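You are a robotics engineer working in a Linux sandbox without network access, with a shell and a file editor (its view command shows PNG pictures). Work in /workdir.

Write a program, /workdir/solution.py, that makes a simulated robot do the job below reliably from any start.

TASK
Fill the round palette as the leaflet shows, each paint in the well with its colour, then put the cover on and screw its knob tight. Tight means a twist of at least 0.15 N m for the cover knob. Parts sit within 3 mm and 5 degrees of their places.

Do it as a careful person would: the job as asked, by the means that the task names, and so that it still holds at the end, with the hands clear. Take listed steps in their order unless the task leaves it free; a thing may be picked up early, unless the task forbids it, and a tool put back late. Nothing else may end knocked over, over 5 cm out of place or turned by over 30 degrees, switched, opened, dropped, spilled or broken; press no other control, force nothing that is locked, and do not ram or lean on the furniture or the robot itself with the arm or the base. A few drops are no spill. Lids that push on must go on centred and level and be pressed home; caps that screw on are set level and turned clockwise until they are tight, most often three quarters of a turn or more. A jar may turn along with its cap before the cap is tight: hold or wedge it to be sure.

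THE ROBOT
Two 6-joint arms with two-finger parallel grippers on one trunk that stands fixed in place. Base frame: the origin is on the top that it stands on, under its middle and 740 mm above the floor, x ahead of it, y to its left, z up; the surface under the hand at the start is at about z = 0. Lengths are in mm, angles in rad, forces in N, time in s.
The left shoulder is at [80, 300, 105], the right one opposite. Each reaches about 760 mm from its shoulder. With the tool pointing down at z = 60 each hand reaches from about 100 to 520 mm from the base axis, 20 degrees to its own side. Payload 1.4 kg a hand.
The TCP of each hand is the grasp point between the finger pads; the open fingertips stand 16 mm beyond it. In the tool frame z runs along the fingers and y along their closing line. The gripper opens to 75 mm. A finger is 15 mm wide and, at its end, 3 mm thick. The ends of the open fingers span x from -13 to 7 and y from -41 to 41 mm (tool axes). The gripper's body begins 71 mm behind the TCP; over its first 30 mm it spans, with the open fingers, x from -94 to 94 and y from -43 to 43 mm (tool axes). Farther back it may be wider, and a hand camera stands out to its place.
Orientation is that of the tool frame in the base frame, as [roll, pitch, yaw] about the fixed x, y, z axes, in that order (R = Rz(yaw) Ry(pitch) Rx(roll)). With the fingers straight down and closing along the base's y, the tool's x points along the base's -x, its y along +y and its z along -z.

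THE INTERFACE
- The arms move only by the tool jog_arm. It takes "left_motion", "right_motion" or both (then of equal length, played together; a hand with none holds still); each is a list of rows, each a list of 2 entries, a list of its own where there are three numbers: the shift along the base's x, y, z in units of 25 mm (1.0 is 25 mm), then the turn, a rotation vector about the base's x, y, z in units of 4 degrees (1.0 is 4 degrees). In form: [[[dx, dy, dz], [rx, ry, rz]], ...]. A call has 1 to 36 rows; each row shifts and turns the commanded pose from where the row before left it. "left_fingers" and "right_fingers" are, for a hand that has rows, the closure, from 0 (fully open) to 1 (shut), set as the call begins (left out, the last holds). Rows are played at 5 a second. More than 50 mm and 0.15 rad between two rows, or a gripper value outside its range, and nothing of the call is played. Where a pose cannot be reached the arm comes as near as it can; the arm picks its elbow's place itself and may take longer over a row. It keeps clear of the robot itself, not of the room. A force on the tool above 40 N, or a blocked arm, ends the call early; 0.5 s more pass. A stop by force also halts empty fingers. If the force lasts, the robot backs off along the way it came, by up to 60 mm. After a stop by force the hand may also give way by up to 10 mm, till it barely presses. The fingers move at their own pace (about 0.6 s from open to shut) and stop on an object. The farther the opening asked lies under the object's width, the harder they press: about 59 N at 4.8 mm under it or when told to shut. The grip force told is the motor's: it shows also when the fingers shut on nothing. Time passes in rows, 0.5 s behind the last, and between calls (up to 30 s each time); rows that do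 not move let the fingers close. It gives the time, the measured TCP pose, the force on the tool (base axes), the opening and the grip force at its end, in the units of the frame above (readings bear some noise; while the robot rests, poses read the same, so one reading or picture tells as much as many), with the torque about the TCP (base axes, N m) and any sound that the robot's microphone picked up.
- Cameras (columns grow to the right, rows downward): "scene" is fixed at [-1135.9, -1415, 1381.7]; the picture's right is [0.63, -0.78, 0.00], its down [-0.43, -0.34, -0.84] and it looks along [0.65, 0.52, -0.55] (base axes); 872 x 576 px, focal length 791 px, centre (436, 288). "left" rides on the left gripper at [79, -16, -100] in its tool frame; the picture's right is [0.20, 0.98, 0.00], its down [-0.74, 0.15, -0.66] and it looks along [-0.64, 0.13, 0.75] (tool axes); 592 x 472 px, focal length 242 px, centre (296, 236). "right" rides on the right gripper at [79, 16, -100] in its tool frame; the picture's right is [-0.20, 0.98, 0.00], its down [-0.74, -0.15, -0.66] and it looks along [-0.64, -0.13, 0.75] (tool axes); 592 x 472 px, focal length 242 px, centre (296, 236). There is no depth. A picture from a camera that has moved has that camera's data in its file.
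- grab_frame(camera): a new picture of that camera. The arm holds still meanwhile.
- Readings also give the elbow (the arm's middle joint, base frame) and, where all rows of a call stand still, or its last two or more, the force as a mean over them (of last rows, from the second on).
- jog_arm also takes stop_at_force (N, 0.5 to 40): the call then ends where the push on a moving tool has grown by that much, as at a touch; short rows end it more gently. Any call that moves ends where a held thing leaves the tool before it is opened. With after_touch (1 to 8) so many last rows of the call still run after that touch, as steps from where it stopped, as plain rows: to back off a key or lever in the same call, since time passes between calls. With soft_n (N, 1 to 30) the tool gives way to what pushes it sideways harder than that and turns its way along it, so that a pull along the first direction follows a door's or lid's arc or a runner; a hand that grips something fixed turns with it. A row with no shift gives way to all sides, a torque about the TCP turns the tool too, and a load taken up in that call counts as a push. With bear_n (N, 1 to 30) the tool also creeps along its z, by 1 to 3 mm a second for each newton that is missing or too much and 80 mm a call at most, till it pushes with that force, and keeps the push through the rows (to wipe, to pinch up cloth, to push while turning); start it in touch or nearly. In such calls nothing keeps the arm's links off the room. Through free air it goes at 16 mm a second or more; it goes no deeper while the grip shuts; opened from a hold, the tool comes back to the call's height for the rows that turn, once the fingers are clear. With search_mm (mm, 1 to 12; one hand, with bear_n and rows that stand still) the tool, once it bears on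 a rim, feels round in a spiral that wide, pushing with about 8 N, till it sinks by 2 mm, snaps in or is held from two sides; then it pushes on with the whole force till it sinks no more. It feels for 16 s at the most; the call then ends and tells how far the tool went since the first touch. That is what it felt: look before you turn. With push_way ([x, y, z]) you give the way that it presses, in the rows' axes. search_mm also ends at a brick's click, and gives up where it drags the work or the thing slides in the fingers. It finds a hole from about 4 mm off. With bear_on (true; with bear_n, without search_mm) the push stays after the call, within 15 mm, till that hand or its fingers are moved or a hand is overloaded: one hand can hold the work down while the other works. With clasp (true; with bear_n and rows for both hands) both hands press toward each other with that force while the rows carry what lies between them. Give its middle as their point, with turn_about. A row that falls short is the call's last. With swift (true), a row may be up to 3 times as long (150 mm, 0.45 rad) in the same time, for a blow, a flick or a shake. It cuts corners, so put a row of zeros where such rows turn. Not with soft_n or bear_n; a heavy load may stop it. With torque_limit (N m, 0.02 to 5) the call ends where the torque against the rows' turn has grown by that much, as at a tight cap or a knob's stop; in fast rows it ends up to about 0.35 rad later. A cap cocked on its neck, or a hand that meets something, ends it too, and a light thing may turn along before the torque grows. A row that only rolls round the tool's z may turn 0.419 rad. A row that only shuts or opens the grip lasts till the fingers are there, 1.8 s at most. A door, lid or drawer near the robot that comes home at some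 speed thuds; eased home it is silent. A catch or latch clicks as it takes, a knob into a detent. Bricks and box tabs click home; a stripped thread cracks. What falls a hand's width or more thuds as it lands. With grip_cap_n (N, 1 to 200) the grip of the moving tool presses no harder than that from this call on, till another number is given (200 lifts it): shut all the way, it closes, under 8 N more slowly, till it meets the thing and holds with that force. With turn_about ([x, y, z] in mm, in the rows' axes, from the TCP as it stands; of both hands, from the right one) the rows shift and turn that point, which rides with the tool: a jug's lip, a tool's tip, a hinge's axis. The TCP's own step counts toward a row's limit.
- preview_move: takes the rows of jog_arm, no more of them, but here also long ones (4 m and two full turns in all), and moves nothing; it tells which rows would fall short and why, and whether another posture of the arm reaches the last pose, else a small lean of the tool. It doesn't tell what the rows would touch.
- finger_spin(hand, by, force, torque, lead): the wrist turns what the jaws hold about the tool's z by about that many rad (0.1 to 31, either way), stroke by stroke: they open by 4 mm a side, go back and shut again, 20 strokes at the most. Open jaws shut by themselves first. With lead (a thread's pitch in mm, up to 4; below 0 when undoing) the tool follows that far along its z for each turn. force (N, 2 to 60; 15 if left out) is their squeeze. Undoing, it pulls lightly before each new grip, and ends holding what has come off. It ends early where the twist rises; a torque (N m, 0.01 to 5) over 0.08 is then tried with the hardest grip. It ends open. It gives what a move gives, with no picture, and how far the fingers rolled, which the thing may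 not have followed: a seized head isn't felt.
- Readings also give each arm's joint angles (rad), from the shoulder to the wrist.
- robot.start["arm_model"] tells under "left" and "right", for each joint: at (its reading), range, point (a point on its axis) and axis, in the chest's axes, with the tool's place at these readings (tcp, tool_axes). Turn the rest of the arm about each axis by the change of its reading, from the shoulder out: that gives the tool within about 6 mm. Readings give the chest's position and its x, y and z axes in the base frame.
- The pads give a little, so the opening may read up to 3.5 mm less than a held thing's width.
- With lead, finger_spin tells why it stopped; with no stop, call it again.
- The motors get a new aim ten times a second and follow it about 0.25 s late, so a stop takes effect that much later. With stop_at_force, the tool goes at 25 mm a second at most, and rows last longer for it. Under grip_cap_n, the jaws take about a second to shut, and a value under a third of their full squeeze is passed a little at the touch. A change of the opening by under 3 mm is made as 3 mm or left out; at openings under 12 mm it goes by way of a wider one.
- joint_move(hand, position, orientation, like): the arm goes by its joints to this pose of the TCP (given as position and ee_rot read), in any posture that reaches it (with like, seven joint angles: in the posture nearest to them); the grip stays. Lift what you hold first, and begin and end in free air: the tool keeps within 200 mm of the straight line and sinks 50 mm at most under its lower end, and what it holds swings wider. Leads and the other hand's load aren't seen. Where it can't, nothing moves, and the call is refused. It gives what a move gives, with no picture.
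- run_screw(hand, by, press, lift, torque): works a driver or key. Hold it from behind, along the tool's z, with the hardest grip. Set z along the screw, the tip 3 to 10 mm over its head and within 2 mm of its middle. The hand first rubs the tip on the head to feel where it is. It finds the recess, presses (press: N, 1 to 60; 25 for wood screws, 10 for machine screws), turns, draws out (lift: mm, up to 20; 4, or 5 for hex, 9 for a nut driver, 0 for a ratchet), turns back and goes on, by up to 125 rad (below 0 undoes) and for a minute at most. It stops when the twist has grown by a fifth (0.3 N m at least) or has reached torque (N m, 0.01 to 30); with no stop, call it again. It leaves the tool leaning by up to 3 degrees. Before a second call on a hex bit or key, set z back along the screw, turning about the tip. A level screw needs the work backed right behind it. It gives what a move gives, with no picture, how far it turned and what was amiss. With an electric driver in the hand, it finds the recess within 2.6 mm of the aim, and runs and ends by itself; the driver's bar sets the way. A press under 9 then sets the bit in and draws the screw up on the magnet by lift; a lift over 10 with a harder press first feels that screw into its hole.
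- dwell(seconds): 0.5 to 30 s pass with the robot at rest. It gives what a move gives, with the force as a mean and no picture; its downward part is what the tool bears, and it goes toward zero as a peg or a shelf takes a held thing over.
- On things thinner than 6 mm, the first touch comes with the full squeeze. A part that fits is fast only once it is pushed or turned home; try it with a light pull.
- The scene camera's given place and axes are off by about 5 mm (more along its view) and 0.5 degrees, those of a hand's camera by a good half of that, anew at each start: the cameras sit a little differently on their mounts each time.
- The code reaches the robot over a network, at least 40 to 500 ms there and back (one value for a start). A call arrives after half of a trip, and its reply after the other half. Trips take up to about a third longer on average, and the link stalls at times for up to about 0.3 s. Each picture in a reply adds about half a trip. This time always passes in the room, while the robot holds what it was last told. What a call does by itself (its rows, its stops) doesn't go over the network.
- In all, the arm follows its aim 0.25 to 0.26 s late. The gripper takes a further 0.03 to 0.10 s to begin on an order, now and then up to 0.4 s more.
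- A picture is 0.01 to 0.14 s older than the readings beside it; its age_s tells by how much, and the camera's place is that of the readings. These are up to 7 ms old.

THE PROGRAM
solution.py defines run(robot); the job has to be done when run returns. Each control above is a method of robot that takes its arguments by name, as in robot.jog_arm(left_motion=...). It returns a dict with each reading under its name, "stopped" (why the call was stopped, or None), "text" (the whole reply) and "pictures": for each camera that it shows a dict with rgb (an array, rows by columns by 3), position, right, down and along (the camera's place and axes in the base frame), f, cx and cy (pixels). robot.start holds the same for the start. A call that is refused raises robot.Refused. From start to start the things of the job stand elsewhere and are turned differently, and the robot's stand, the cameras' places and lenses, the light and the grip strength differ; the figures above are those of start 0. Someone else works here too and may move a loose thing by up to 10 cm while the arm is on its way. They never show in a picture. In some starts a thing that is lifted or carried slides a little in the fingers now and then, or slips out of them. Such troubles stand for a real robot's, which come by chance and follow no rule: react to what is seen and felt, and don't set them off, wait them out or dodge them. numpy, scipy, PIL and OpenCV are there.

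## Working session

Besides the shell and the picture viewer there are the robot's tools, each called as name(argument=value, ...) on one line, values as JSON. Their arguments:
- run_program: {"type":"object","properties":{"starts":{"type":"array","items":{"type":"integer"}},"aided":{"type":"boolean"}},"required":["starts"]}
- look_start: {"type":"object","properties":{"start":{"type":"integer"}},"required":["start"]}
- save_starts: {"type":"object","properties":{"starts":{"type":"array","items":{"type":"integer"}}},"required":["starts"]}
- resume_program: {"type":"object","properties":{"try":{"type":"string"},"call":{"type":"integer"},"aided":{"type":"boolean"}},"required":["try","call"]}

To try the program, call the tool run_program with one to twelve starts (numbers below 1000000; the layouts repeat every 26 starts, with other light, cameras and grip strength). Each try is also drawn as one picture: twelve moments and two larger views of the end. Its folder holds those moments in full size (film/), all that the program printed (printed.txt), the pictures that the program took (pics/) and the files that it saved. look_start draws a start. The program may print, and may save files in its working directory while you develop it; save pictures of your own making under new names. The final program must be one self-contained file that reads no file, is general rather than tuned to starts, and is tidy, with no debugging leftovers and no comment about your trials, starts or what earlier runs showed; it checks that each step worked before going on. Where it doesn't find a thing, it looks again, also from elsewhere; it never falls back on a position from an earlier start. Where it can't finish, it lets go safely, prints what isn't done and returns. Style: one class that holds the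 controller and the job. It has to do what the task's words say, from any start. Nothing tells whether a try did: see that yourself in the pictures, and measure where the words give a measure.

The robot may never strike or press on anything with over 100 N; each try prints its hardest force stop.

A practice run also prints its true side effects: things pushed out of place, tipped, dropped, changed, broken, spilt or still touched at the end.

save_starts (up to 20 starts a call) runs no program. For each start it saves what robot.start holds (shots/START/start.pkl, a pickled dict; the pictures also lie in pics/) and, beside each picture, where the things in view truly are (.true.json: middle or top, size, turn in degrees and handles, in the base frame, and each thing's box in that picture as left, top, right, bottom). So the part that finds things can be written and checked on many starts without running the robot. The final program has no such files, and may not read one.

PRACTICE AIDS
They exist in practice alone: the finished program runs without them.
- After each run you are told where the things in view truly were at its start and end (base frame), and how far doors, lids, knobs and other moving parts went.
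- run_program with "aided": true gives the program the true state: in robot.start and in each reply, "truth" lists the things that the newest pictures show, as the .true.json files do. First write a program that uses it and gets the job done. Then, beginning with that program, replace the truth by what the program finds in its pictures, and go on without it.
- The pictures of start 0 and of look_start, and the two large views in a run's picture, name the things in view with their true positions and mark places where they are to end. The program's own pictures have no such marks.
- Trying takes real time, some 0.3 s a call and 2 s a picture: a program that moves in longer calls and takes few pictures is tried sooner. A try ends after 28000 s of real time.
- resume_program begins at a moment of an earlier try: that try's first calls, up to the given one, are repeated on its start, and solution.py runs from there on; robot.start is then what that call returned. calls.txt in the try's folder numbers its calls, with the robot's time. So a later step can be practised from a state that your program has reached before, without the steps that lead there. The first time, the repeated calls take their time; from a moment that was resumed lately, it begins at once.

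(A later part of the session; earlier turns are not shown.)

run_program(starts=[107,108,109,110,111,112,113,114,115,116,117,118], aided=false)

```text
start 107: the program ran to its end; ended at 1014 s after 478 calls; force stops 0; side effects: none; picture: runs/047_start107/film.png
truly, at the start (base frame, mm): round palette middle [322.0, -160.0, 35.0], turned -86.0 degrees; blue paint pan middle [255.0, 26.0, 10.0], turned -24.0 degrees; red paint pan middle [346.0, 19.0, 10.0], turned 2.0 degrees; green paint pan middle [448.0, 20.0, 10.0], turned 3.0 degrees; yellow paint pan middle [155.0, 132.0, 10.0], turned -10.0 degrees; purple paint pan middle [322.0, 117.0, 10.0], turned 1.0 degrees; orange paint pan middle [430.0, 109.0, 10.0], turned 2.0 degrees; teal paint pan middle [262.0, 228.0, 10.0], turned 18.0 degrees; pink paint pan middle [362.0, 237.0, 10.0], turned 11.0 degrees; grey paint pot middle [117.0, -196.0, 10.0], turned -119.0 degrees; black paint pot middle [199.0, -339.0, 10.0], turned -116.0 degrees; palette cover middle [361.0, -461.0, 18.0], turned -90.0 degrees; cover knob middle [504.0, 187.0, 9.0], turned -119.0 degrees; palette leaflet middle [594.0, -165.0, 133.0], turned -89.0 degrees; saucer middle [7.0, -485.0, 14.0], turned -90.0 degrees
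truly, at the end (base frame, mm): round palette middle [322.0, -160.0, 35.0], turned -86.0 degrees; blue paint pan middle [267.0, -111.0, 22.0], turned 139.0 degrees; red paint pan middle [327.0, -234.0, 22.0], turned -86.0 degrees; green paint pan middle [372.0, -105.0, 22.0], turned 49.0 degrees; yellow paint pan middle [396.0, -156.0, 22.0], turned 3.0 degrees; purple paint pan middle [248.0, -165.0, 22.0], turned -176.0 degrees; orange paint pan middle [377.0, -209.0, 22.0], turned -41.0 degrees; teal paint pan middle [317.0, -87.0, 22.0], turned 94.0 degrees; pink paint pan middle [273.0, -215.0, 22.0], turned -131.0 degrees; grey paint pot middle [338.0, -183.0, 22.0], turned -129.0 degrees; black paint pot middle [335.0, -135.0, 22.0], turned -7.0 degrees; brown paint pot middle [293.0, -162.0, 22.0], turned -31.0 degrees; palette cover middle [321.0, -160.0, 39.0], turned -35.0 degrees; cover knob middle [322.0, -160.0, 66.0], turned -158.0 degrees; saucer middle [7.0, -485.0, 14.0], turned -90.0 degrees; palette leaflet middle [594.0, -165.0, 133.0], turned -89.0 degrees
The palette is filled, its cover is on and the knob is tight.

start 108: the program ran to its end; ended at 936 s after 452 calls; force stops 0; side effects: none; picture: runs/047_start108/film.png
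truly, at the start (base frame, mm): round palette middle [396.0, -194.0, 35.0], turned -86.0 degrees; red paint pan middle [399.0, -16.0, 10.0], turned 4.0 degrees; green paint pan middle [473.0, -15.0, 10.0], turned 12.0 degrees; yellow paint pan middle [208.0, 82.0, 10.0], turned -16.0 degrees; purple paint pan middle [385.0, 77.0, 10.0], turned 6.0 degrees; orange paint pan middle [513.0, 83.0, 10.0], turned -37.0 degrees; teal paint pan middle [308.0, 106.0, 10.0], turned -20.0 degrees; pink paint pan middle [333.0, 204.0, 10.0], turned 13.0 degrees; grey paint pot middle [200.0, -250.0, 10.0], turned -65.0 degrees; black paint pot middle [144.0, -399.0, 10.0], turned -69.0 degrees; brown paint pot middle [215.0, -507.0, 10.0], turned -58.0 degrees; palette cover middle [407.0, -466.0, 18.0], turned -88.0 degrees; cover knob middle [444.0, 202.0, 9.0], turned -89.0 degrees; palette leaflet middle [641.0, -209.0, 133.0], turned -91.0 degrees; saucer middle [57.0, -535.0, 14.0], turned -90.0 degrees
truly, at the end (base frame, mm): round palette middle [396.0, -194.0, 35.0], turned -86.0 degrees; blue paint pan middle [340.0, -146.0, 22.0], turned 138.0 degrees; red paint pan middle [401.0, -268.0, 22.0], turned -86.0 degrees; green paint pan middle [444.0, -138.0, 22.0], turned 49.0 degrees; yellow paint pan middle [470.0, -190.0, 22.0], turned 4.0 degrees; purple paint pan middle [323.0, -199.0, 22.0], turned -176.0 degrees; orange paint pan middle [451.0, -243.0, 22.0], turned -41.0 degrees; teal paint pan middle [391.0, -120.0, 22.0], turned 94.0 degrees; pink paint pan middle [347.0, -249.0, 22.0], turned -131.0 degrees; grey paint pot middle [412.0, -217.0, 22.0], turned -106.0 degrees; black paint pot middle [408.0, -169.0, 22.0], turned -34.0 degrees; brown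 paint pot middle [368.0, -197.0, 22.0], turned -6.0 degrees; palette cover middle [395.0, -194.0, 39.0], turned -41.0 degrees; cover knob middle [396.0, -194.0, 66.0], turned 151.0 degrees; saucer middle [57.0, -535.0, 14.0], turned -90.0 degrees; palette leaflet middle [641.0, -209.0, 133.0], turned -91.0 degrees
The palette is filled, its cover is on and the knob is tight.

start 109: the program ran to its end; ended at 992 s after 622 calls; force stops 0; side effects: none; picture: runs/047_start109/film.png
truly, at the start (base frame, mm): round palette middle [260.0, -113.0, 35.0], turned -87.0 degrees; blue paint pan middle [90.0, -15.0, 10.0], turned -18.0 degrees; red paint pan middle [164.0, 63.0, 10.0], turned -9.0 degrees; green paint pan middle [375.0, 77.0, 10.0], turned 25.0 degrees; yellow paint pan middle [233.0, 65.0, 10.0], turned 0.0 degrees; purple paint pan middle [232.0, 170.0, 10.0], turned -2.0 degrees; orange paint pan middle [340.0, 173.0, 10.0], turned -13.0 degrees; teal paint pan middle [173.0, 159.0, 10.0], turned 3.0 degrees; pink paint pan middle [188.0, 271.0, 10.0], turned -33.0 degrees; grey paint pot middle [61.0, -174.0, 10.0], turned -73.0 degrees; black paint pot middle [163.0, -313.0, 10.0], turned -99.0 degrees; brown paint pot middle [123.0, -372.0, 10.0], turned -114.0 degrees; palette cover middle [360.0, -401.0, 18.0], turned -72.0 degrees; cover knob middle [406.0, 295.0, 9.0], turned -72.0 degrees; palette leaflet middle [526.0, 9.0, 133.0], turned -89.0 degrees
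truly, at the end (base frame, mm): round palette middle [260.0, -113.0, 35.0], turned -87.0 degrees; blue paint pan middle [205.0, -64.0, 22.0], turned 137.0 degrees; red paint pan middle [263.0, -186.0, 22.0], turned -87.0 degrees; yellow paint pan middle [334.0, -110.0, 22.0], turned 3.0 degrees; purple paint pan middle [186.0, -117.0, 22.0], turned -178.0 degrees; orange paint pan middle [315.0, -163.0, 22.0], turned -42.0 degrees; teal paint pan middle [256.0, -39.0, 22.0], turned 93.0 degrees; pink paint pan middle [211.0, -167.0, 22.0], turned -132.0 degrees; grey paint pot middle [275.0, -136.0, 22.0], turned 170.0 degrees; brown paint pot middle [231.0, -114.0, 22.0], turned -111.0 degrees; palette cover middle [259.0, -114.0, 39.0], turned -13.0 degrees; cover knob middle [260.0, -113.0, 66.0], turned 155.0 degrees; saucer middle [-43.0, -435.0, 14.0], turned -90.0 degrees; unfinished study middle [-18.0, -580.0, 33.0], turned -90.0 degrees; palette leaflet middle [526.0, 9.0, 133.0], turned -89.0 degrees
Trouble with the blue pan: something is in the hand's way.
Trouble with the blue pan: the right hand can't rise.
The palette is filled, its cover is on and the knob is tight.

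start 110: the program ran to its end; ended at 985 s after 427 calls; force stops 0; side effects: none; picture: runs/047_start110/film.png
truly, at the start (base frame, mm): round palette middle [365.0, -207.0, 35.0], turned -90.0 degrees; blue paint pan middle [169.0, -78.0, 10.0], turned -17.0 degrees; red paint pan middle [302.0, -26.0, 10.0], turned 2.0 degrees; green paint pan middle [411.0, -36.0, 10.0], turned 49.0 degrees; yellow paint pan middle [214.0, 98.0, 10.0], turned 42.0 degrees; purple paint pan middle [343.0, 75.0, 10.0], turned -2.0 degrees; orange paint pan middle [506.0, 79.0, 10.0], turned 7.0 degrees; teal paint pan middle [266.0, 205.0, 10.0], turned -11.0 degrees; pink paint pan middle [415.0, 146.0, 10.0], turned 2.0 degrees; grey paint pot middle [226.0, -364.0, 10.0], turned -64.0 degrees; black paint pot middle [168.0, -408.0, 10.0], turned -85.0 degrees; brown paint pot middle [216.0, -465.0, 10.0], turned -55.0 degrees; palette cover middle [393.0, -468.0, 18.0], turned -89.0 degrees; cover knob middle [355.0, 213.0, 9.0], turned -62.0 degrees; palette leaflet middle [638.0, -200.0, 133.0], turned -90.0 degrees; saucer middle [57.0, -535.0, 14.0], turned -90.0 degrees
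truly, at the end (base frame, mm): round palette middle [365.0, -207.0, 35.0], turned -90.0 degrees; blue paint pan middle [313.0, -155.0, 22.0], turned 135.0 degrees; red paint pan middle [364.0, -281.0, 22.0], turned -90.0 degrees; green paint pan middle [418.0, -155.0, 22.0], turned 45.0 degrees; yellow paint pan middle [439.0, -207.0, 22.0], turned 0.0 degrees; purple paint pan middle [291.0, -206.0, 22.0], turned 180.0 degrees; orange paint pan middle [417.0, -259.0, 22.0], turned -45.0 degrees; teal paint pan middle [365.0, -133.0, 22.0], turned 90.0 degrees; pink paint pan middle [313.0, -259.0, 22.0], turned -135.0 degrees; grey paint pot middle [379.0, -231.0, 22.0], turned -111.0 degrees; black paint pot middle [379.0, -182.0, 22.0], turned 35.0 degrees; brown paint pot middle [337.0, -207.0, 22.0], turned -27.0 degrees; palette cover middle [364.0, -207.0, 39.0], turned -43.0 degrees; cover knob middle [365.0, -207.0, 66.0], turned -175.0 degrees; saucer middle [57.0, -535.0, 14.0], turned -90.0 degrees; palette leaflet middle [638.0, -200.0, 133.0], turned -90.0 degrees
The palette is filled, its cover is on and the knob is tight.

start 111: the program ran to its end; ended at 888 s after 433 calls; force stops 0; side effects: none; picture: runs/047_start111/film.png
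truly, at the start (base frame, mm): round palette middle [401.0, -211.0, 35.0], turned -91.0 degrees; blue paint pan middle [224.0, -87.0, 10.0], turned -30.0 degrees; red paint pan middle [386.0, -40.0, 10.0], turned -2.0 degrees; green paint pan middle [503.0, -18.0, 10.0], turned 23.0 degrees; yellow paint pan middle [199.0, 65.0, 10.0], turned -10.0 degrees; purple paint pan middle [309.0, 43.0, 10.0], turned 4.0 degrees; orange paint pan middle [482.0, 87.0, 10.0], turned -13.0 degrees; teal paint pan middle [264.0, 142.0, 10.0], turned -2.0 degrees; pink paint pan middle [401.0, 161.0, 10.0], turned -20.0 degrees; grey paint pot middle [234.0, -310.0, 10.0], turned -77.0 degrees; black paint pot middle [162.0, -325.0, 10.0], turned -79.0 degrees; brown paint pot middle [228.0, -381.0, 10.0], turned -101.0 degrees; palette cover middle [412.0, -496.0, 18.0], turned -94.0 degrees; cover knob middle [568.0, 64.0, 9.0], turned -61.0 degrees; palette leaflet middle [648.0, -254.0, 133.0], turned -90.0 degrees; saucer middle [57.0, -535.0, 14.0], turned -90.0 degrees
truly, at the end (base frame, mm): round palette middle [401.0, -211.0, 35.0], turned -91.0 degrees; blue paint pan middle [350.0, -158.0, 22.0], turned 133.0 degrees; red paint pan middle [400.0, -284.0, 22.0], turned -91.0 degrees; green paint pan middle [454.0, -159.0, 22.0], turned 44.0 degrees; yellow paint pan middle [476.0, -213.0, 22.0], turned -1.0 degrees; purple paint pan middle [328.0, -209.0, 22.0], turned 179.0 degrees; orange paint pan middle [453.0, -264.0, 22.0], turned -46.0 degrees; teal paint pan middle [402.0, -137.0, 22.0], turned 89.0 degrees; pink paint pan middle [348.0, -261.0, 22.0], turned -136.0 degrees; grey paint pot middle [415.0, -235.0, 22.0], turned -122.0 degrees; black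 paint pot middle [416.0, -187.0, 22.0], turned 26.0 degrees; brown paint pot middle [372.0, -210.0, 22.0], turned -84.0 degrees; palette cover middle [402.0, -210.0, 39.0], turned -51.0 degrees; cover knob middle [401.0, -211.0, 66.0], turned -143.0 degrees; saucer middle [57.0, -535.0, 14.0], turned -90.0 degrees; palette leaflet middle [648.0, -254.0, 133.0], turned -90.0 degrees
The palette is filled, its cover is on and the knob is tight.

start 112: the program ran to its end; ended at 1158 s after 547 calls; force stops 0; side effects: none; picture: runs/047_start112/film.png
truly, at the start (base frame, mm): round palette middle [246.0, -48.0, 35.0], turned -95.0 degrees; blue paint pan middle [68.0, 110.0, 10.0], turned -23.0 degrees; red paint pan middle [260.0, 127.0, 10.0], turned -3.0 degrees; green paint pan middle [323.0, 135.0, 10.0], turned 12.0 degrees; yellow paint pan middle [129.0, 218.0, 10.0], turned 15.0 degrees; purple paint pan middle [252.0, 217.0, 10.0], turned 6.0 degrees; orange paint pan middle [398.0, 219.0, 10.0], turned 11.0 degrees; teal paint pan middle [171.0, 339.0, 10.0], turned 7.0 degrees; pink paint pan middle [242.0, 312.0, 10.0], turned -11.0 degrees; grey paint pot middle [76.0, -100.0, 10.0], turned -112.0 degrees; black paint pot middle [55.0, -153.0, 10.0], turned -61.0 degrees; brown paint pot middle [-33.0, -248.0, 10.0], turned -84.0 degrees; palette cover middle [256.0, -314.0, 18.0], turned -89.0 degrees; cover knob middle [332.0, 304.0, 9.0], turned -92.0 degrees; palette leaflet middle [488.0, -50.0, 133.0], turned -90.0 degrees
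truly, at the end (base frame, mm): round palette middle [246.0, -48.0, 35.0], turned -95.0 degrees; blue paint pan middle [198.0, 8.0, 22.0], turned 131.0 degrees; red paint pan middle [239.0, -121.0, 22.0], turned -95.0 degrees; green paint pan middle [303.0, 0.0, 22.0], turned 40.0 degrees; purple paint pan middle [172.0, -42.0, 22.0], turned 175.0 degrees; orange paint pan middle [293.0, -104.0, 22.0], turned -50.0 degrees; teal paint pan middle [251.0, 26.0, 22.0], turned 85.0 degrees; pink paint pan middle [190.0, -95.0, 22.0], turned -140.0 degrees; grey paint pot middle [258.0, -73.0, 22.0], turned 138.0 degrees; black paint pot middle [262.0, -25.0, 22.0], turned -65.0 degrees; brown paint pot middle [218.0, -45.0, 22.0], turned -12.0 degrees; palette cover middle [246.0, -48.0, 39.0], turned -41.0 degrees; cover knob middle [246.0, -48.0, 66.0], turned 164.0 degrees; palette leaflet middle [488.0, -50.0, 133.0], turned -90.0 degrees; saucer middle [-93.0, -385.0, 14.0], turned -90.0 degrees; unfinished study middle [-68.0, -530.0, 33.0], turned -90.0 degrees
The palette is filled, its cover is on and the knob is tight.

start 113: the program ran to its end; ended at 841 s after 440 calls; force stops 0; side effects: none; picture: runs/047_start113/film.png
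truly, at the start (base frame, mm): round palette middle [369.0, -203.0, 35.0], turned -95.0 degrees; blue paint pan middle [174.0, -76.0, 10.0], turned 12.0 degrees; red paint pan middle [397.0, -14.0, 10.0], turned 0.0 degrees; green paint pan middle [473.0, -15.0, 10.0], turned 12.0 degrees; yellow paint pan middle [309.0, 28.0, 10.0], turned 21.0 degrees; purple paint pan middle [385.0, 77.0, 10.0], turned 6.0 degrees; orange paint pan middle [457.0, 90.0, 10.0], turned -18.0 degrees; teal paint pan middle [197.0, 38.0, 10.0], turned -25.0 degrees; pink paint pan middle [344.0, 176.0, 10.0], turned -31.0 degrees; grey paint pot middle [149.0, -234.0, 10.0], turned -109.0 degrees; black paint pot middle [231.0, -398.0, 10.0], turned -52.0 degrees; brown paint pot middle [243.0, -515.0, 10.0], turned -121.0 degrees; palette cover middle [418.0, -467.0, 18.0], turned -93.0 degrees; cover knob middle [487.0, 188.0, 9.0], turned -65.0 degrees; palette leaflet middle [650.0, -170.0, 133.0], turned -90.0 degrees; saucer middle [57.0, -535.0, 14.0], turned -90.0 degrees
truly, at the end (base frame, mm): round palette middle [369.0, -203.0, 35.0], turned -95.0 degrees; blue paint pan middle [321.0, -146.0, 22.0], turned 130.0 degrees; red paint pan middle [362.0, -276.0, 22.0], turned -95.0 degrees; green paint pan middle [425.0, -155.0, 22.0], turned 39.0 degrees; yellow paint pan middle [443.0, -210.0, 22.0], turned -5.0 degrees; purple paint pan middle [295.0, -195.0, 22.0], turned 175.0 degrees; orange paint pan middle [416.0, -261.0, 22.0], turned -50.0 degrees; teal paint pan middle [375.0, -130.0, 22.0], turned 84.0 degrees; pink paint pan middle [312.0, -250.0, 22.0], turned -140.0 degrees; grey paint pot middle [380.0, -228.0, 22.0], turned -174.0 degrees; black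 paint pot middle [385.0, -180.0, 22.0], turned 35.0 degrees; brown paint pot middle [340.0, -200.0, 22.0], turned -79.0 degrees; palette cover middle [368.0, -203.0, 39.0], turned -50.0 degrees; cover knob middle [369.0, -203.0, 66.0], turned -174.0 degrees; saucer middle [57.0, -535.0, 14.0], turned -90.0 degrees; unfinished study middle [82.0, -680.0, 33.0], turned -90.0 degrees
The palette is filled, its cover is on and the knob is tight.

start 114: the program ran to its end; ended at 885 s after 439 calls; force stops 0; side effects: none; picture: runs/047_start114/film.png
truly, at the start (base frame, mm): round palette middle [341.0, -213.0, 35.0], turned -93.0 degrees; blue paint pan middle [237.0, -24.0, 10.0], turned -33.0 degrees; red paint pan middle [321.0, -28.0, 10.0], turned 10.0 degrees; green paint pan middle [408.0, -42.0, 10.0], turned 0.0 degrees; yellow paint pan middle [277.0, 74.0, 10.0], turned 3.0 degrees; purple paint pan middle [402.0, 72.0, 10.0], turned 15.0 degrees; orange paint pan middle [464.0, -34.0, 10.0], turned 0.0 degrees; teal paint pan middle [292.0, 171.0, 10.0], turned -13.0 degrees; pink paint pan middle [401.0, 187.0, 10.0], turned 6.0 degrees; grey paint pot middle [195.0, -374.0, 10.0], turned -103.0 degrees; black paint pot middle [242.0, -396.0, 10.0], turned -97.0 degrees; brown paint pot middle [146.0, -460.0, 10.0], turned -92.0 degrees; palette cover middle [413.0, -486.0, 18.0], turned -89.0 degrees; cover knob middle [468.0, 140.0, 9.0], turned -69.0 degrees; palette leaflet middle [647.0, -170.0, 133.0], turned -90.0 degrees; saucer middle [57.0, -535.0, 14.0], turned -90.0 degrees
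truly, at the end (base frame, mm): round palette middle [341.0, -213.0, 35.0], turned -93.0 degrees; blue paint pan middle [293.0, -158.0, 22.0], turned 132.0 degrees; red paint pan middle [337.0, -286.0, 22.0], turned -93.0 degrees; green paint pan middle [397.0, -164.0, 22.0], turned 42.0 degrees; yellow paint pan middle [415.0, -217.0, 22.0], turned -3.0 degrees; purple paint pan middle [268.0, -208.0, 22.0], turned 177.0 degrees; orange paint pan middle [391.0, -268.0, 22.0], turned -49.0 degrees; teal paint pan middle [346.0, -138.0, 22.0], turned 87.0 degrees; pink paint pan middle [286.0, -261.0, 22.0], turned -138.0 degrees; grey paint pot middle [354.0, -238.0, 22.0], turned -159.0 degrees; black paint pot middle [357.0, -189.0, 22.0], turned -11.0 degrees; brown paint pot middle [313.0, -210.0, 22.0], turned -37.0 degrees; palette cover middle [342.0, -212.0, 39.0], turned -53.0 degrees; cover knob middle [341.0, -213.0, 66.0], turned -161.0 degrees; saucer middle [57.0, -535.0, 14.0], turned -90.0 degrees; unfinished study middle [82.0, -680.0, 33.0], turned -90.0 degrees
The palette is filled, its cover is on and the knob is tight.

start 115: the program ran to its end; ended at 951 s after 501 calls; force stops 0; side effects: none; picture: runs/047_start115/film.png
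truly, at the start (base frame, mm): round palette middle [337.0, -202.0, 35.0], turned -100.0 degrees; blue paint pan middle [323.0, -14.0, 10.0], turned 0.0 degrees; red paint pan middle [380.0, -15.0, 10.0], turned 4.0 degrees; green paint pan middle [493.0, -16.0, 10.0], turned 9.0 degrees; yellow paint pan middle [207.0, 35.0, 10.0], turned 8.0 degrees; purple paint pan middle [372.0, 76.0, 10.0], turned 6.0 degrees; orange paint pan middle [458.0, 90.0, 10.0], turned 5.0 degrees; teal paint pan middle [209.0, 153.0, 10.0], turned -24.0 degrees; pink paint pan middle [345.0, 192.0, 10.0], turned 5.0 degrees; grey paint pot middle [226.0, -378.0, 10.0], turned -92.0 degrees; black paint pot middle [226.0, -430.0, 10.0], turned -117.0 degrees; brown paint pot middle [167.0, -434.0, 10.0], turned -107.0 degrees; palette cover middle [415.0, -507.0, 18.0], turned -90.0 degrees; cover knob middle [467.0, 221.0, 9.0], turned -121.0 degrees; unfinished study middle [82.0, -680.0, 33.0], turned -90.0 degrees; saucer middle [57.0, -535.0, 14.0], turned -90.0 degrees
truly, at the end (base frame, mm): round palette middle [337.0, -202.0, 35.0], turned -100.0 degrees; blue paint pan middle [295.0, -142.0, 22.0], turned 125.0 degrees; red paint pan middle [324.0, -274.0, 22.0], turned -100.0 degrees; green paint pan middle [397.0, -160.0, 22.0], turned 35.0 degrees; yellow paint pan middle [411.0, -216.0, 22.0], turned -10.0 degrees; purple paint pan middle [265.0, -189.0, 22.0], turned 170.0 degrees; orange paint pan middle [380.0, -262.0, 22.0], turned -55.0 degrees; teal paint pan middle [350.0, -129.0, 22.0], turned 79.0 degrees; pink paint pan middle [277.0, -244.0, 22.0], turned -145.0 degrees; grey paint pot middle [347.0, -228.0, 22.0], turned -132.0 degrees; black paint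 pot middle [356.0, -180.0, 22.0], turned -11.0 degrees; brown paint pot middle [310.0, -197.0, 22.0], turned -22.0 degrees; palette cover middle [337.0, -201.0, 39.0], turned -42.0 degrees; cover knob middle [337.0, -202.0, 66.0], turned 131.0 degrees; saucer middle [57.0, -535.0, 14.0], turned -90.0 degrees; palette leaflet middle [638.0, -200.0, 133.0], turned -90.0 degrees
The palette is filled, its cover is on and the knob is tight.

start 116: the program ran to its end; ended at 923 s after 439 calls; force stops 0; side effects: none; picture: runs/047_start116/film.png
truly, at the start (base frame, mm): round palette middle [389.0, -221.0, 35.0], turned -89.0 degrees; blue paint pan middle [192.0, -89.0, 10.0], turned -31.0 degrees; red paint pan middle [360.0, -47.0, 10.0], turned -17.0 degrees; green paint pan middle [468.0, -39.0, 10.0], turned 12.0 degrees; yellow paint pan middle [225.0, 44.0, 10.0], turned 28.0 degrees; purple paint pan middle [384.0, 75.0, 10.0], turned 18.0 degrees; orange paint pan middle [505.0, 69.0, 10.0], turned 19.0 degrees; teal paint pan middle [299.0, 175.0, 10.0], turned -5.0 degrees; pink paint pan middle [396.0, 180.0, 10.0], turned 17.0 degrees; grey paint pot middle [236.0, -378.0, 10.0], turned -124.0 degrees; black paint pot middle [176.0, -363.0, 10.0], turned -71.0 degrees; brown paint pot middle [163.0, -459.0, 10.0], turned -105.0 degrees; palette cover middle [412.0, -465.0, 18.0], turned -90.0 degrees; cover knob middle [570.0, 102.0, 9.0], turned -78.0 degrees; palette leaflet middle [638.0, -200.0, 133.0], turned -90.0 degrees; saucer middle [57.0, -535.0, 14.0], turned -90.0 degrees
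truly, at the end (base frame, mm): round palette middle [389.0, -221.0, 35.0], turned -89.0 degrees; blue paint pan middle [336.0, -170.0, 22.0], turned 136.0 degrees; red paint pan middle [390.0, -295.0, 22.0], turned -89.0 degrees; green paint pan middle [440.0, -168.0, 22.0], turned 46.0 degrees; yellow paint pan middle [463.0, -220.0, 22.0], turned 1.0 degrees; purple paint pan middle [315.0, -222.0, 22.0], turned -179.0 degrees; orange paint pan middle [442.0, -272.0, 22.0], turned -44.0 degrees; teal paint pan middle [387.0, -147.0, 22.0], turned 90.0 degrees; pink paint pan middle [338.0, -275.0, 22.0], turned -134.0 degrees; grey paint pot middle [403.0, -245.0, 22.0], turned -156.0 degrees; black paint pot middle [403.0, -197.0, 22.0], turned 80.0 degrees; brown paint pot middle [360.0, -222.0, 22.0], turned -43.0 degrees; palette cover middle [388.0, -221.0, 39.0], turned -50.0 degrees; cover knob middle [389.0, -221.0, 66.0], turned -160.0 degrees; saucer middle [57.0, -535.0, 14.0], turned -90.0 degrees; palette leaflet middle [638.0, -200.0, 133.0], turned -90.0 degrees
The palette is filled, its cover is on and the knob is tight.

start 117: the program ran to its end; ended at 914 s after 466 calls; force stops 0; side effects: none; picture: runs/047_start117/film.png
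truly, at the start (base frame, mm): round palette middle [341.0, -200.0, 35.0], turned -95.0 degrees; blue paint pan middle [284.0, -17.0, 10.0], turned -16.0 degrees; red paint pan middle [408.0, -21.0, 10.0], turned 4.0 degrees; green paint pan middle [474.0, -21.0, 10.0], turned 13.0 degrees; yellow paint pan middle [200.0, 60.0, 10.0], turned 21.0 degrees; purple paint pan middle [363.0, 72.0, 10.0], turned 4.0 degrees; orange paint pan middle [546.0, 79.0, 10.0], turned -27.0 degrees; teal paint pan middle [294.0, 147.0, 10.0], turned 8.0 degrees; pink paint pan middle [387.0, 198.0, 10.0], turned -5.0 degrees; grey paint pot middle [125.0, -238.0, 10.0], turned -71.0 degrees; black paint pot middle [264.0, -405.0, 10.0], turned -101.0 degrees; brown paint pot middle [172.0, -415.0, 10.0], turned -100.0 degrees; palette cover middle [414.0, -454.0, 18.0], turned -90.0 degrees; cover knob middle [426.0, 64.0, 9.0], turned -58.0 degrees; palette leaflet middle [646.0, -233.0, 133.0], turned -91.0 degrees; saucer middle [57.0, -535.0, 14.0], turned -90.0 degrees
truly, at the end (base frame, mm): round palette middle [341.0, -200.0, 35.0], turned -95.0 degrees; blue paint pan middle [294.0, -143.0, 22.0], turned 129.0 degrees; red paint pan middle [334.0, -273.0, 22.0], turned -95.0 degrees; green paint pan middle [398.0, -152.0, 22.0], turned 39.0 degrees; yellow paint pan middle [414.0, -207.0, 22.0], turned -5.0 degrees; purple paint pan middle [267.0, -192.0, 22.0], turned 175.0 degrees; orange paint pan middle [388.0, -256.0, 22.0], turned -50.0 degrees; teal paint pan middle [347.0, -126.0, 22.0], turned 85.0 degrees; pink paint pan middle [284.0, -246.0, 22.0], turned -140.0 degrees; grey paint pot middle [353.0, -225.0, 22.0], turned -152.0 degrees; black paint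 pot middle [358.0, -177.0, 22.0], turned -17.0 degrees; brown paint pot middle [313.0, -197.0, 22.0], turned -29.0 degrees; palette cover middle [341.0, -199.0, 39.0], turned -56.0 degrees; cover knob middle [341.0, -200.0, 66.0], turned -152.0 degrees; saucer middle [57.0, -535.0, 14.0], turned -90.0 degrees; palette leaflet middle [646.0, -233.0, 133.0], turned -91.0 degrees
Trouble with the orange pan: it does not show between the fingers.
The palette is filled, its cover is on and the knob is tight.

start 118: the program ran to its end; ended at 978 s after 454 calls; force stops 0; side effects: none; picture: runs/047_start118/film.png
truly, at the start (base frame, mm): round palette middle [359.0, -185.0, 35.0], turned -91.0 degrees; blue paint pan middle [191.0, -109.0, 10.0], turned 12.0 degrees; red paint pan middle [385.0, -15.0, 10.0], turned 1.0 degrees; green paint pan middle [495.0, -18.0, 10.0], turned -5.0 degrees; yellow paint pan middle [320.0, 31.0, 10.0], turned 7.0 degrees; purple paint pan middle [383.0, 77.0, 10.0], turned 2.0 degrees; orange paint pan middle [512.0, 92.0, 10.0], turned -24.0 degrees; teal paint pan middle [264.0, 166.0, 10.0], turned -45.0 degrees; pink paint pan middle [412.0, 196.0, 10.0], turned -3.0 degrees; grey paint pot middle [184.0, -371.0, 10.0], turned -107.0 degrees; black paint pot middle [216.0, -423.0, 10.0], turned -97.0 degrees; brown paint pot middle [227.0, -528.0, 10.0], turned -64.0 degrees; palette cover middle [404.0, -485.0, 18.0], turned -86.0 degrees; cover knob middle [566.0, 181.0, 9.0], turned -60.0 degrees; palette leaflet middle [646.0, -208.0, 133.0], turned -89.0 degrees; saucer middle [57.0, -535.0, 14.0], turned -90.0 degrees
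truly, at the end (base frame, mm): round palette middle [359.0, -185.0, 35.0], turned -91.0 degrees; blue paint pan middle [308.0, -132.0, 22.0], turned 134.0 degrees; red paint pan middle [358.0, -259.0, 22.0], turned -91.0 degrees; green paint pan middle [412.0, -134.0, 22.0], turned 44.0 degrees; yellow paint pan middle [434.0, -187.0, 22.0], turned -1.0 degrees; purple paint pan middle [286.0, -183.0, 22.0], turned 179.0 degrees; orange paint pan middle [411.0, -238.0, 22.0], turned -46.0 degrees; teal paint pan middle [360.0, -111.0, 22.0], turned 89.0 degrees; pink paint pan middle [306.0, -236.0, 22.0], turned -136.0 degrees; grey paint pot middle [373.0, -210.0, 22.0], turned -107.0 degrees; black paint pot middle [374.0, -161.0, 22.0], turned 7.0 degrees; brown paint pot middle [330.0, -184.0, 22.0], turned -3.0 degrees; palette cover middle [359.0, -185.0, 39.0], turned -43.0 degrees; cover knob middle [359.0, -185.0, 66.0], turned 74.0 degrees; saucer middle [57.0, -535.0, 14.0], turned -90.0 degrees; palette leaflet middle [646.0, -208.0, 133.0], turned -89.0 degrees
The palette is filled, its cover is on and the knob is tight.
```

View /workdir/runs/047_start109/film.png

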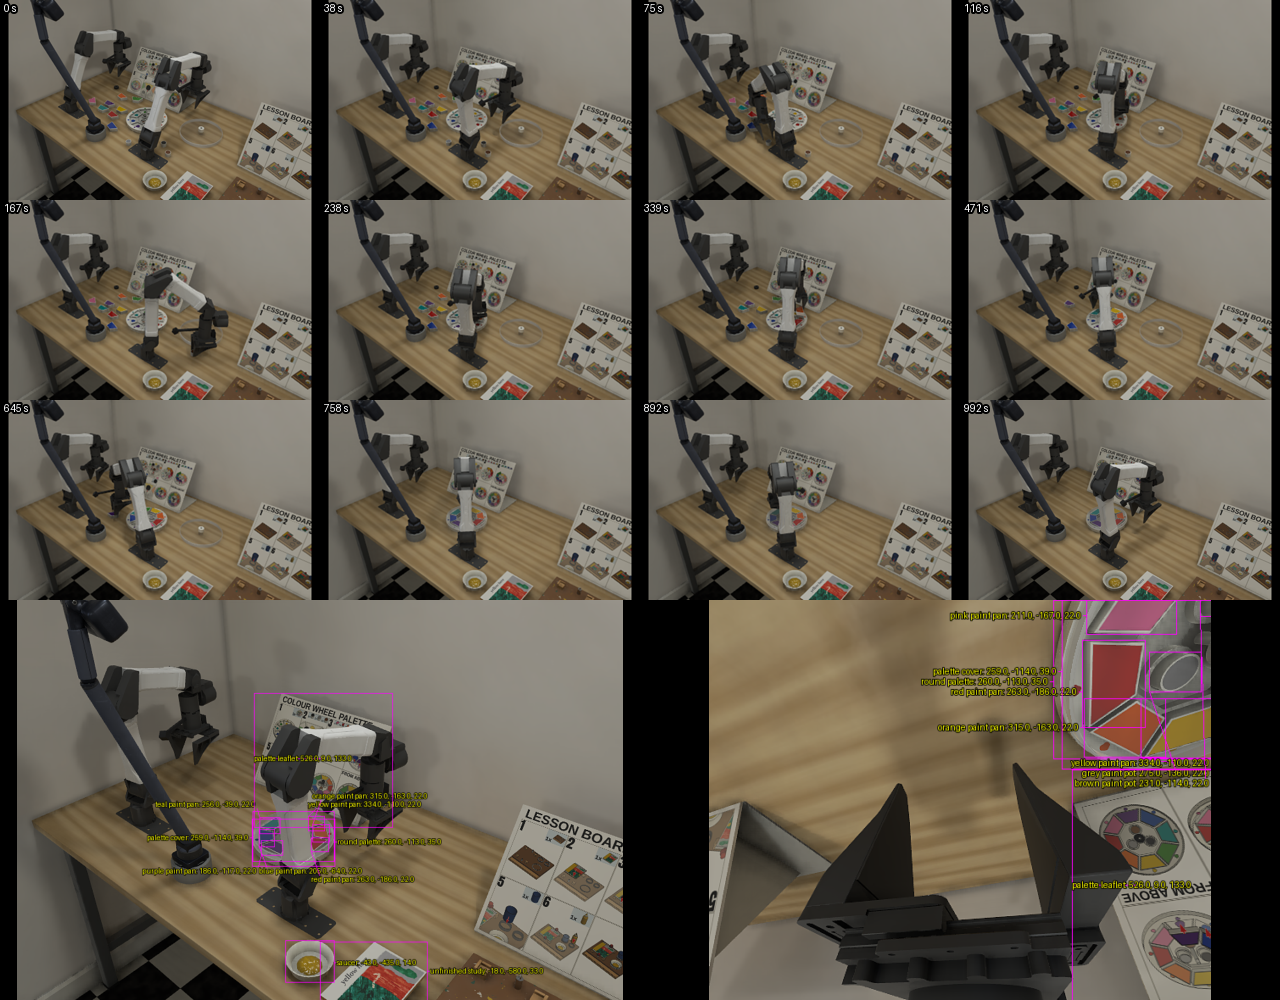

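```bash
cd /workdir; ls runs/047_start109 runs/047_start109/film; cat runs/047_start109/printed.txt; sed -n 1,5p runs/047_start109/calls.txt | cut -c1-200; awk '{print $0}' runs/047_start109/calls.txt | cut -c1-150 | grep -n -c preview
```

```text
runs/047_start109:
calls.txt
film
film.png
pics
printed.txt
solution.py

runs/047_start109/film:
00_0s.png
01_38s.png
02_75s.png
03_116s.png
04_167s.png
05_238s.png
06_339s.png
07_471s.png
08_645s.png
09_758s.png
10_892s.png
11_992s.png
Trouble with the blue pan: something is in the hand's way.
Trouble with the blue pan: the right hand can't rise.
The palette is filled, its cover is on and the knob is tight.
1 3.8 s jog_arm
2 5.4 s jog_arm
3 5.4 s grab_frame
4 9.0 s jog_arm
5 9.0 s grab_frame
75
```

```bash
cd /workdir && python3 - <<'E'
import glob,os,cv2,numpy as np
L=open('runs/047_start109/calls.txt').read().split('\n')
t=[l.split() for l in L if l]
for i,l in enumerate(t):
    if l[3]=='dwell': print(l)
fs=sorted(glob.glob('runs/047_start109/pics/*.png'),key=lambda f:int(os.path.basename(f).split('_')[0]))
print([os.path.basename(f) for f in fs[:8]],len(fs))
g=[l for l in t if l[3]=='grab_frame']; print(len(g))
d=[int(l[0]) for l in t if l[3]=='dwell']
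print(' '.join(f"{l[0]}:{l[1]}:{l[3][:4]}" for l in t if d[0]-30<int(l[0])<d[-1]+70))
E
```

```text
['367', '522.9', 's', 'dwell']
['370', '526.5', 's', 'dwell']
['000_scene.png', '000_left.png', '000_right.png', '004_right.png', '006_right.png', '009_right.png', '011_right.png', '015_left.png'] 173
170
338:496.9:prev 339:497.7:jog_ 340:497.9:prev 341:498.7:jog_ 342:500.1:jog_ 343:500.2:prev 344:501.5:jog_ 345:501.6:prev 346:502.8:jog_ 347:502.9:prev 348:504.3:jog_ 349:504.4:prev 350:505.8:jog_ 351:505.9:prev 352:509.5:jog_ 353:509.6:grab 354:510.8:jog_ 355:511.5:jog_ 356:514.1:jog_ 357:514.1:grab 358:515.2:jog_ 359:515.9:jog_ 360:516.7:jog_ 361:517.5:jog_ 362:518.2:jog_ 363:519.0:jog_ 364:519.8:jog_ 365:520.5:jog_ 366:521.3:jog_ 367:522.9:dwel 368:524.2:jog_ 369:525.0:jog_ 370:526.5:dwel 371:527.9:jog_ 372:530.1:jog_ 373:531.2:jog_ 374:531.3:grab 375:535.7:jog_ 376:535.8:prev 377:536.7:jog_ 378:538.0:jog_ 379:538.1:prev 380:539.0:jog_ 381:539.1:prev 382:539.2:prev 383:539.3:prev 384:539.5:prev 385:540.3:jog_ 386:540.4:prev 387:540.6:prev 388:541.4:jog_ 389:541.5:prev 390:541.6:prev 391:541.7:prev 392:541.8:prev 393:542.6:jog_ 394:542.8:prev 395:542.9:prev 396:543.7:jog_ 397:543.8:prev 398:543.9:prev 399:544.0:prev 400:544.1:prev 401:544.9:jog_ 402:545.0:prev 403:545.9:jog_ 404:546.0:prev 405:546.9:jog_ 406:548.0:jog_ 407:548.1:prev 408:548.2:prev 409:549.6:jog_ 410:549.7:prev 411:550.5:jog_ 412:550.6:prev 413:551.5:jog_ 414:552.9:jog_ 415:553.0:prev 416:554.3:jog_ 417:554.4:prev 418:554.5:prev 419:554.7:prev 420:558.4:jog_ 421:558.4:grab 422:561.4:jog_ 423:561.5:grab 424:565.1:jog_ 425:565.1:grab 426:568.6:jog_ 427:568.6:grab 428:570.2:jog_ 429:570.3:grab 430:571.6:jog_ 431:571.6:grab 432:576.1:jog_ 433:576.1:grab 434:578.9:jog_ 435:580.3:jog_ 436:581.4:jog_ 437:587.3:jog_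 438:587.3:grab 439:590.3:jog_
```

```bash
cd /workdir && python3 - <<'E'
import glob,os,cv2,numpy as np
def pics(d):
    t=[l.split() for l in open(d+'/calls.txt').read().split('\n') if l]
    fs=[f for f in sorted(glob.glob(d+'/pics/*.png'),key=lambda f:int(os.path.basename(f).split('_')[0])) if not os.path.basename(f).startswith('000_')]
    g=[int(l[0]) for l in t if l[3]=='grab_frame']
    return dict(zip(g,fs))
P=pics('runs/047_start109'); ims=[]
for n in (353,357,374,421,423,425):
    im=cv2.imread(P[n])[::-1,::-1].copy(); im=np.clip(im*1.3,0,255).astype(np.uint8); cv2.putText(im,f'{n} {os.path.basename(P[n])}',(5,20),0,0.6,(0,255,0),2); ims.append(im)
cv2.imwrite('tmp/a.png',np.vstack([np.hstack(ims[:3]),np.hstack(ims[3:])]))
ims=[]
for s in range(107,119):
    P=pics(f'runs/047_start{s}'); f=P[max(P)]
    im=cv2.imread(f)[::-1,::-1].copy(); im=np.clip(im*1.3,0,255).astype(np.uint8)[90:,60:530]; cv2.putText(im,str(s),(5,20),0,0.7,(0,255,0),2); ims.append(cv2.resize(im,None,fx=0.85,fy=0.85))
cv2.imwrite('tmp/b.png',np.vstack([np.hstack(ims[i:i+4]) for i in (0,4,8)]))
E
```

```text
(no output)
```

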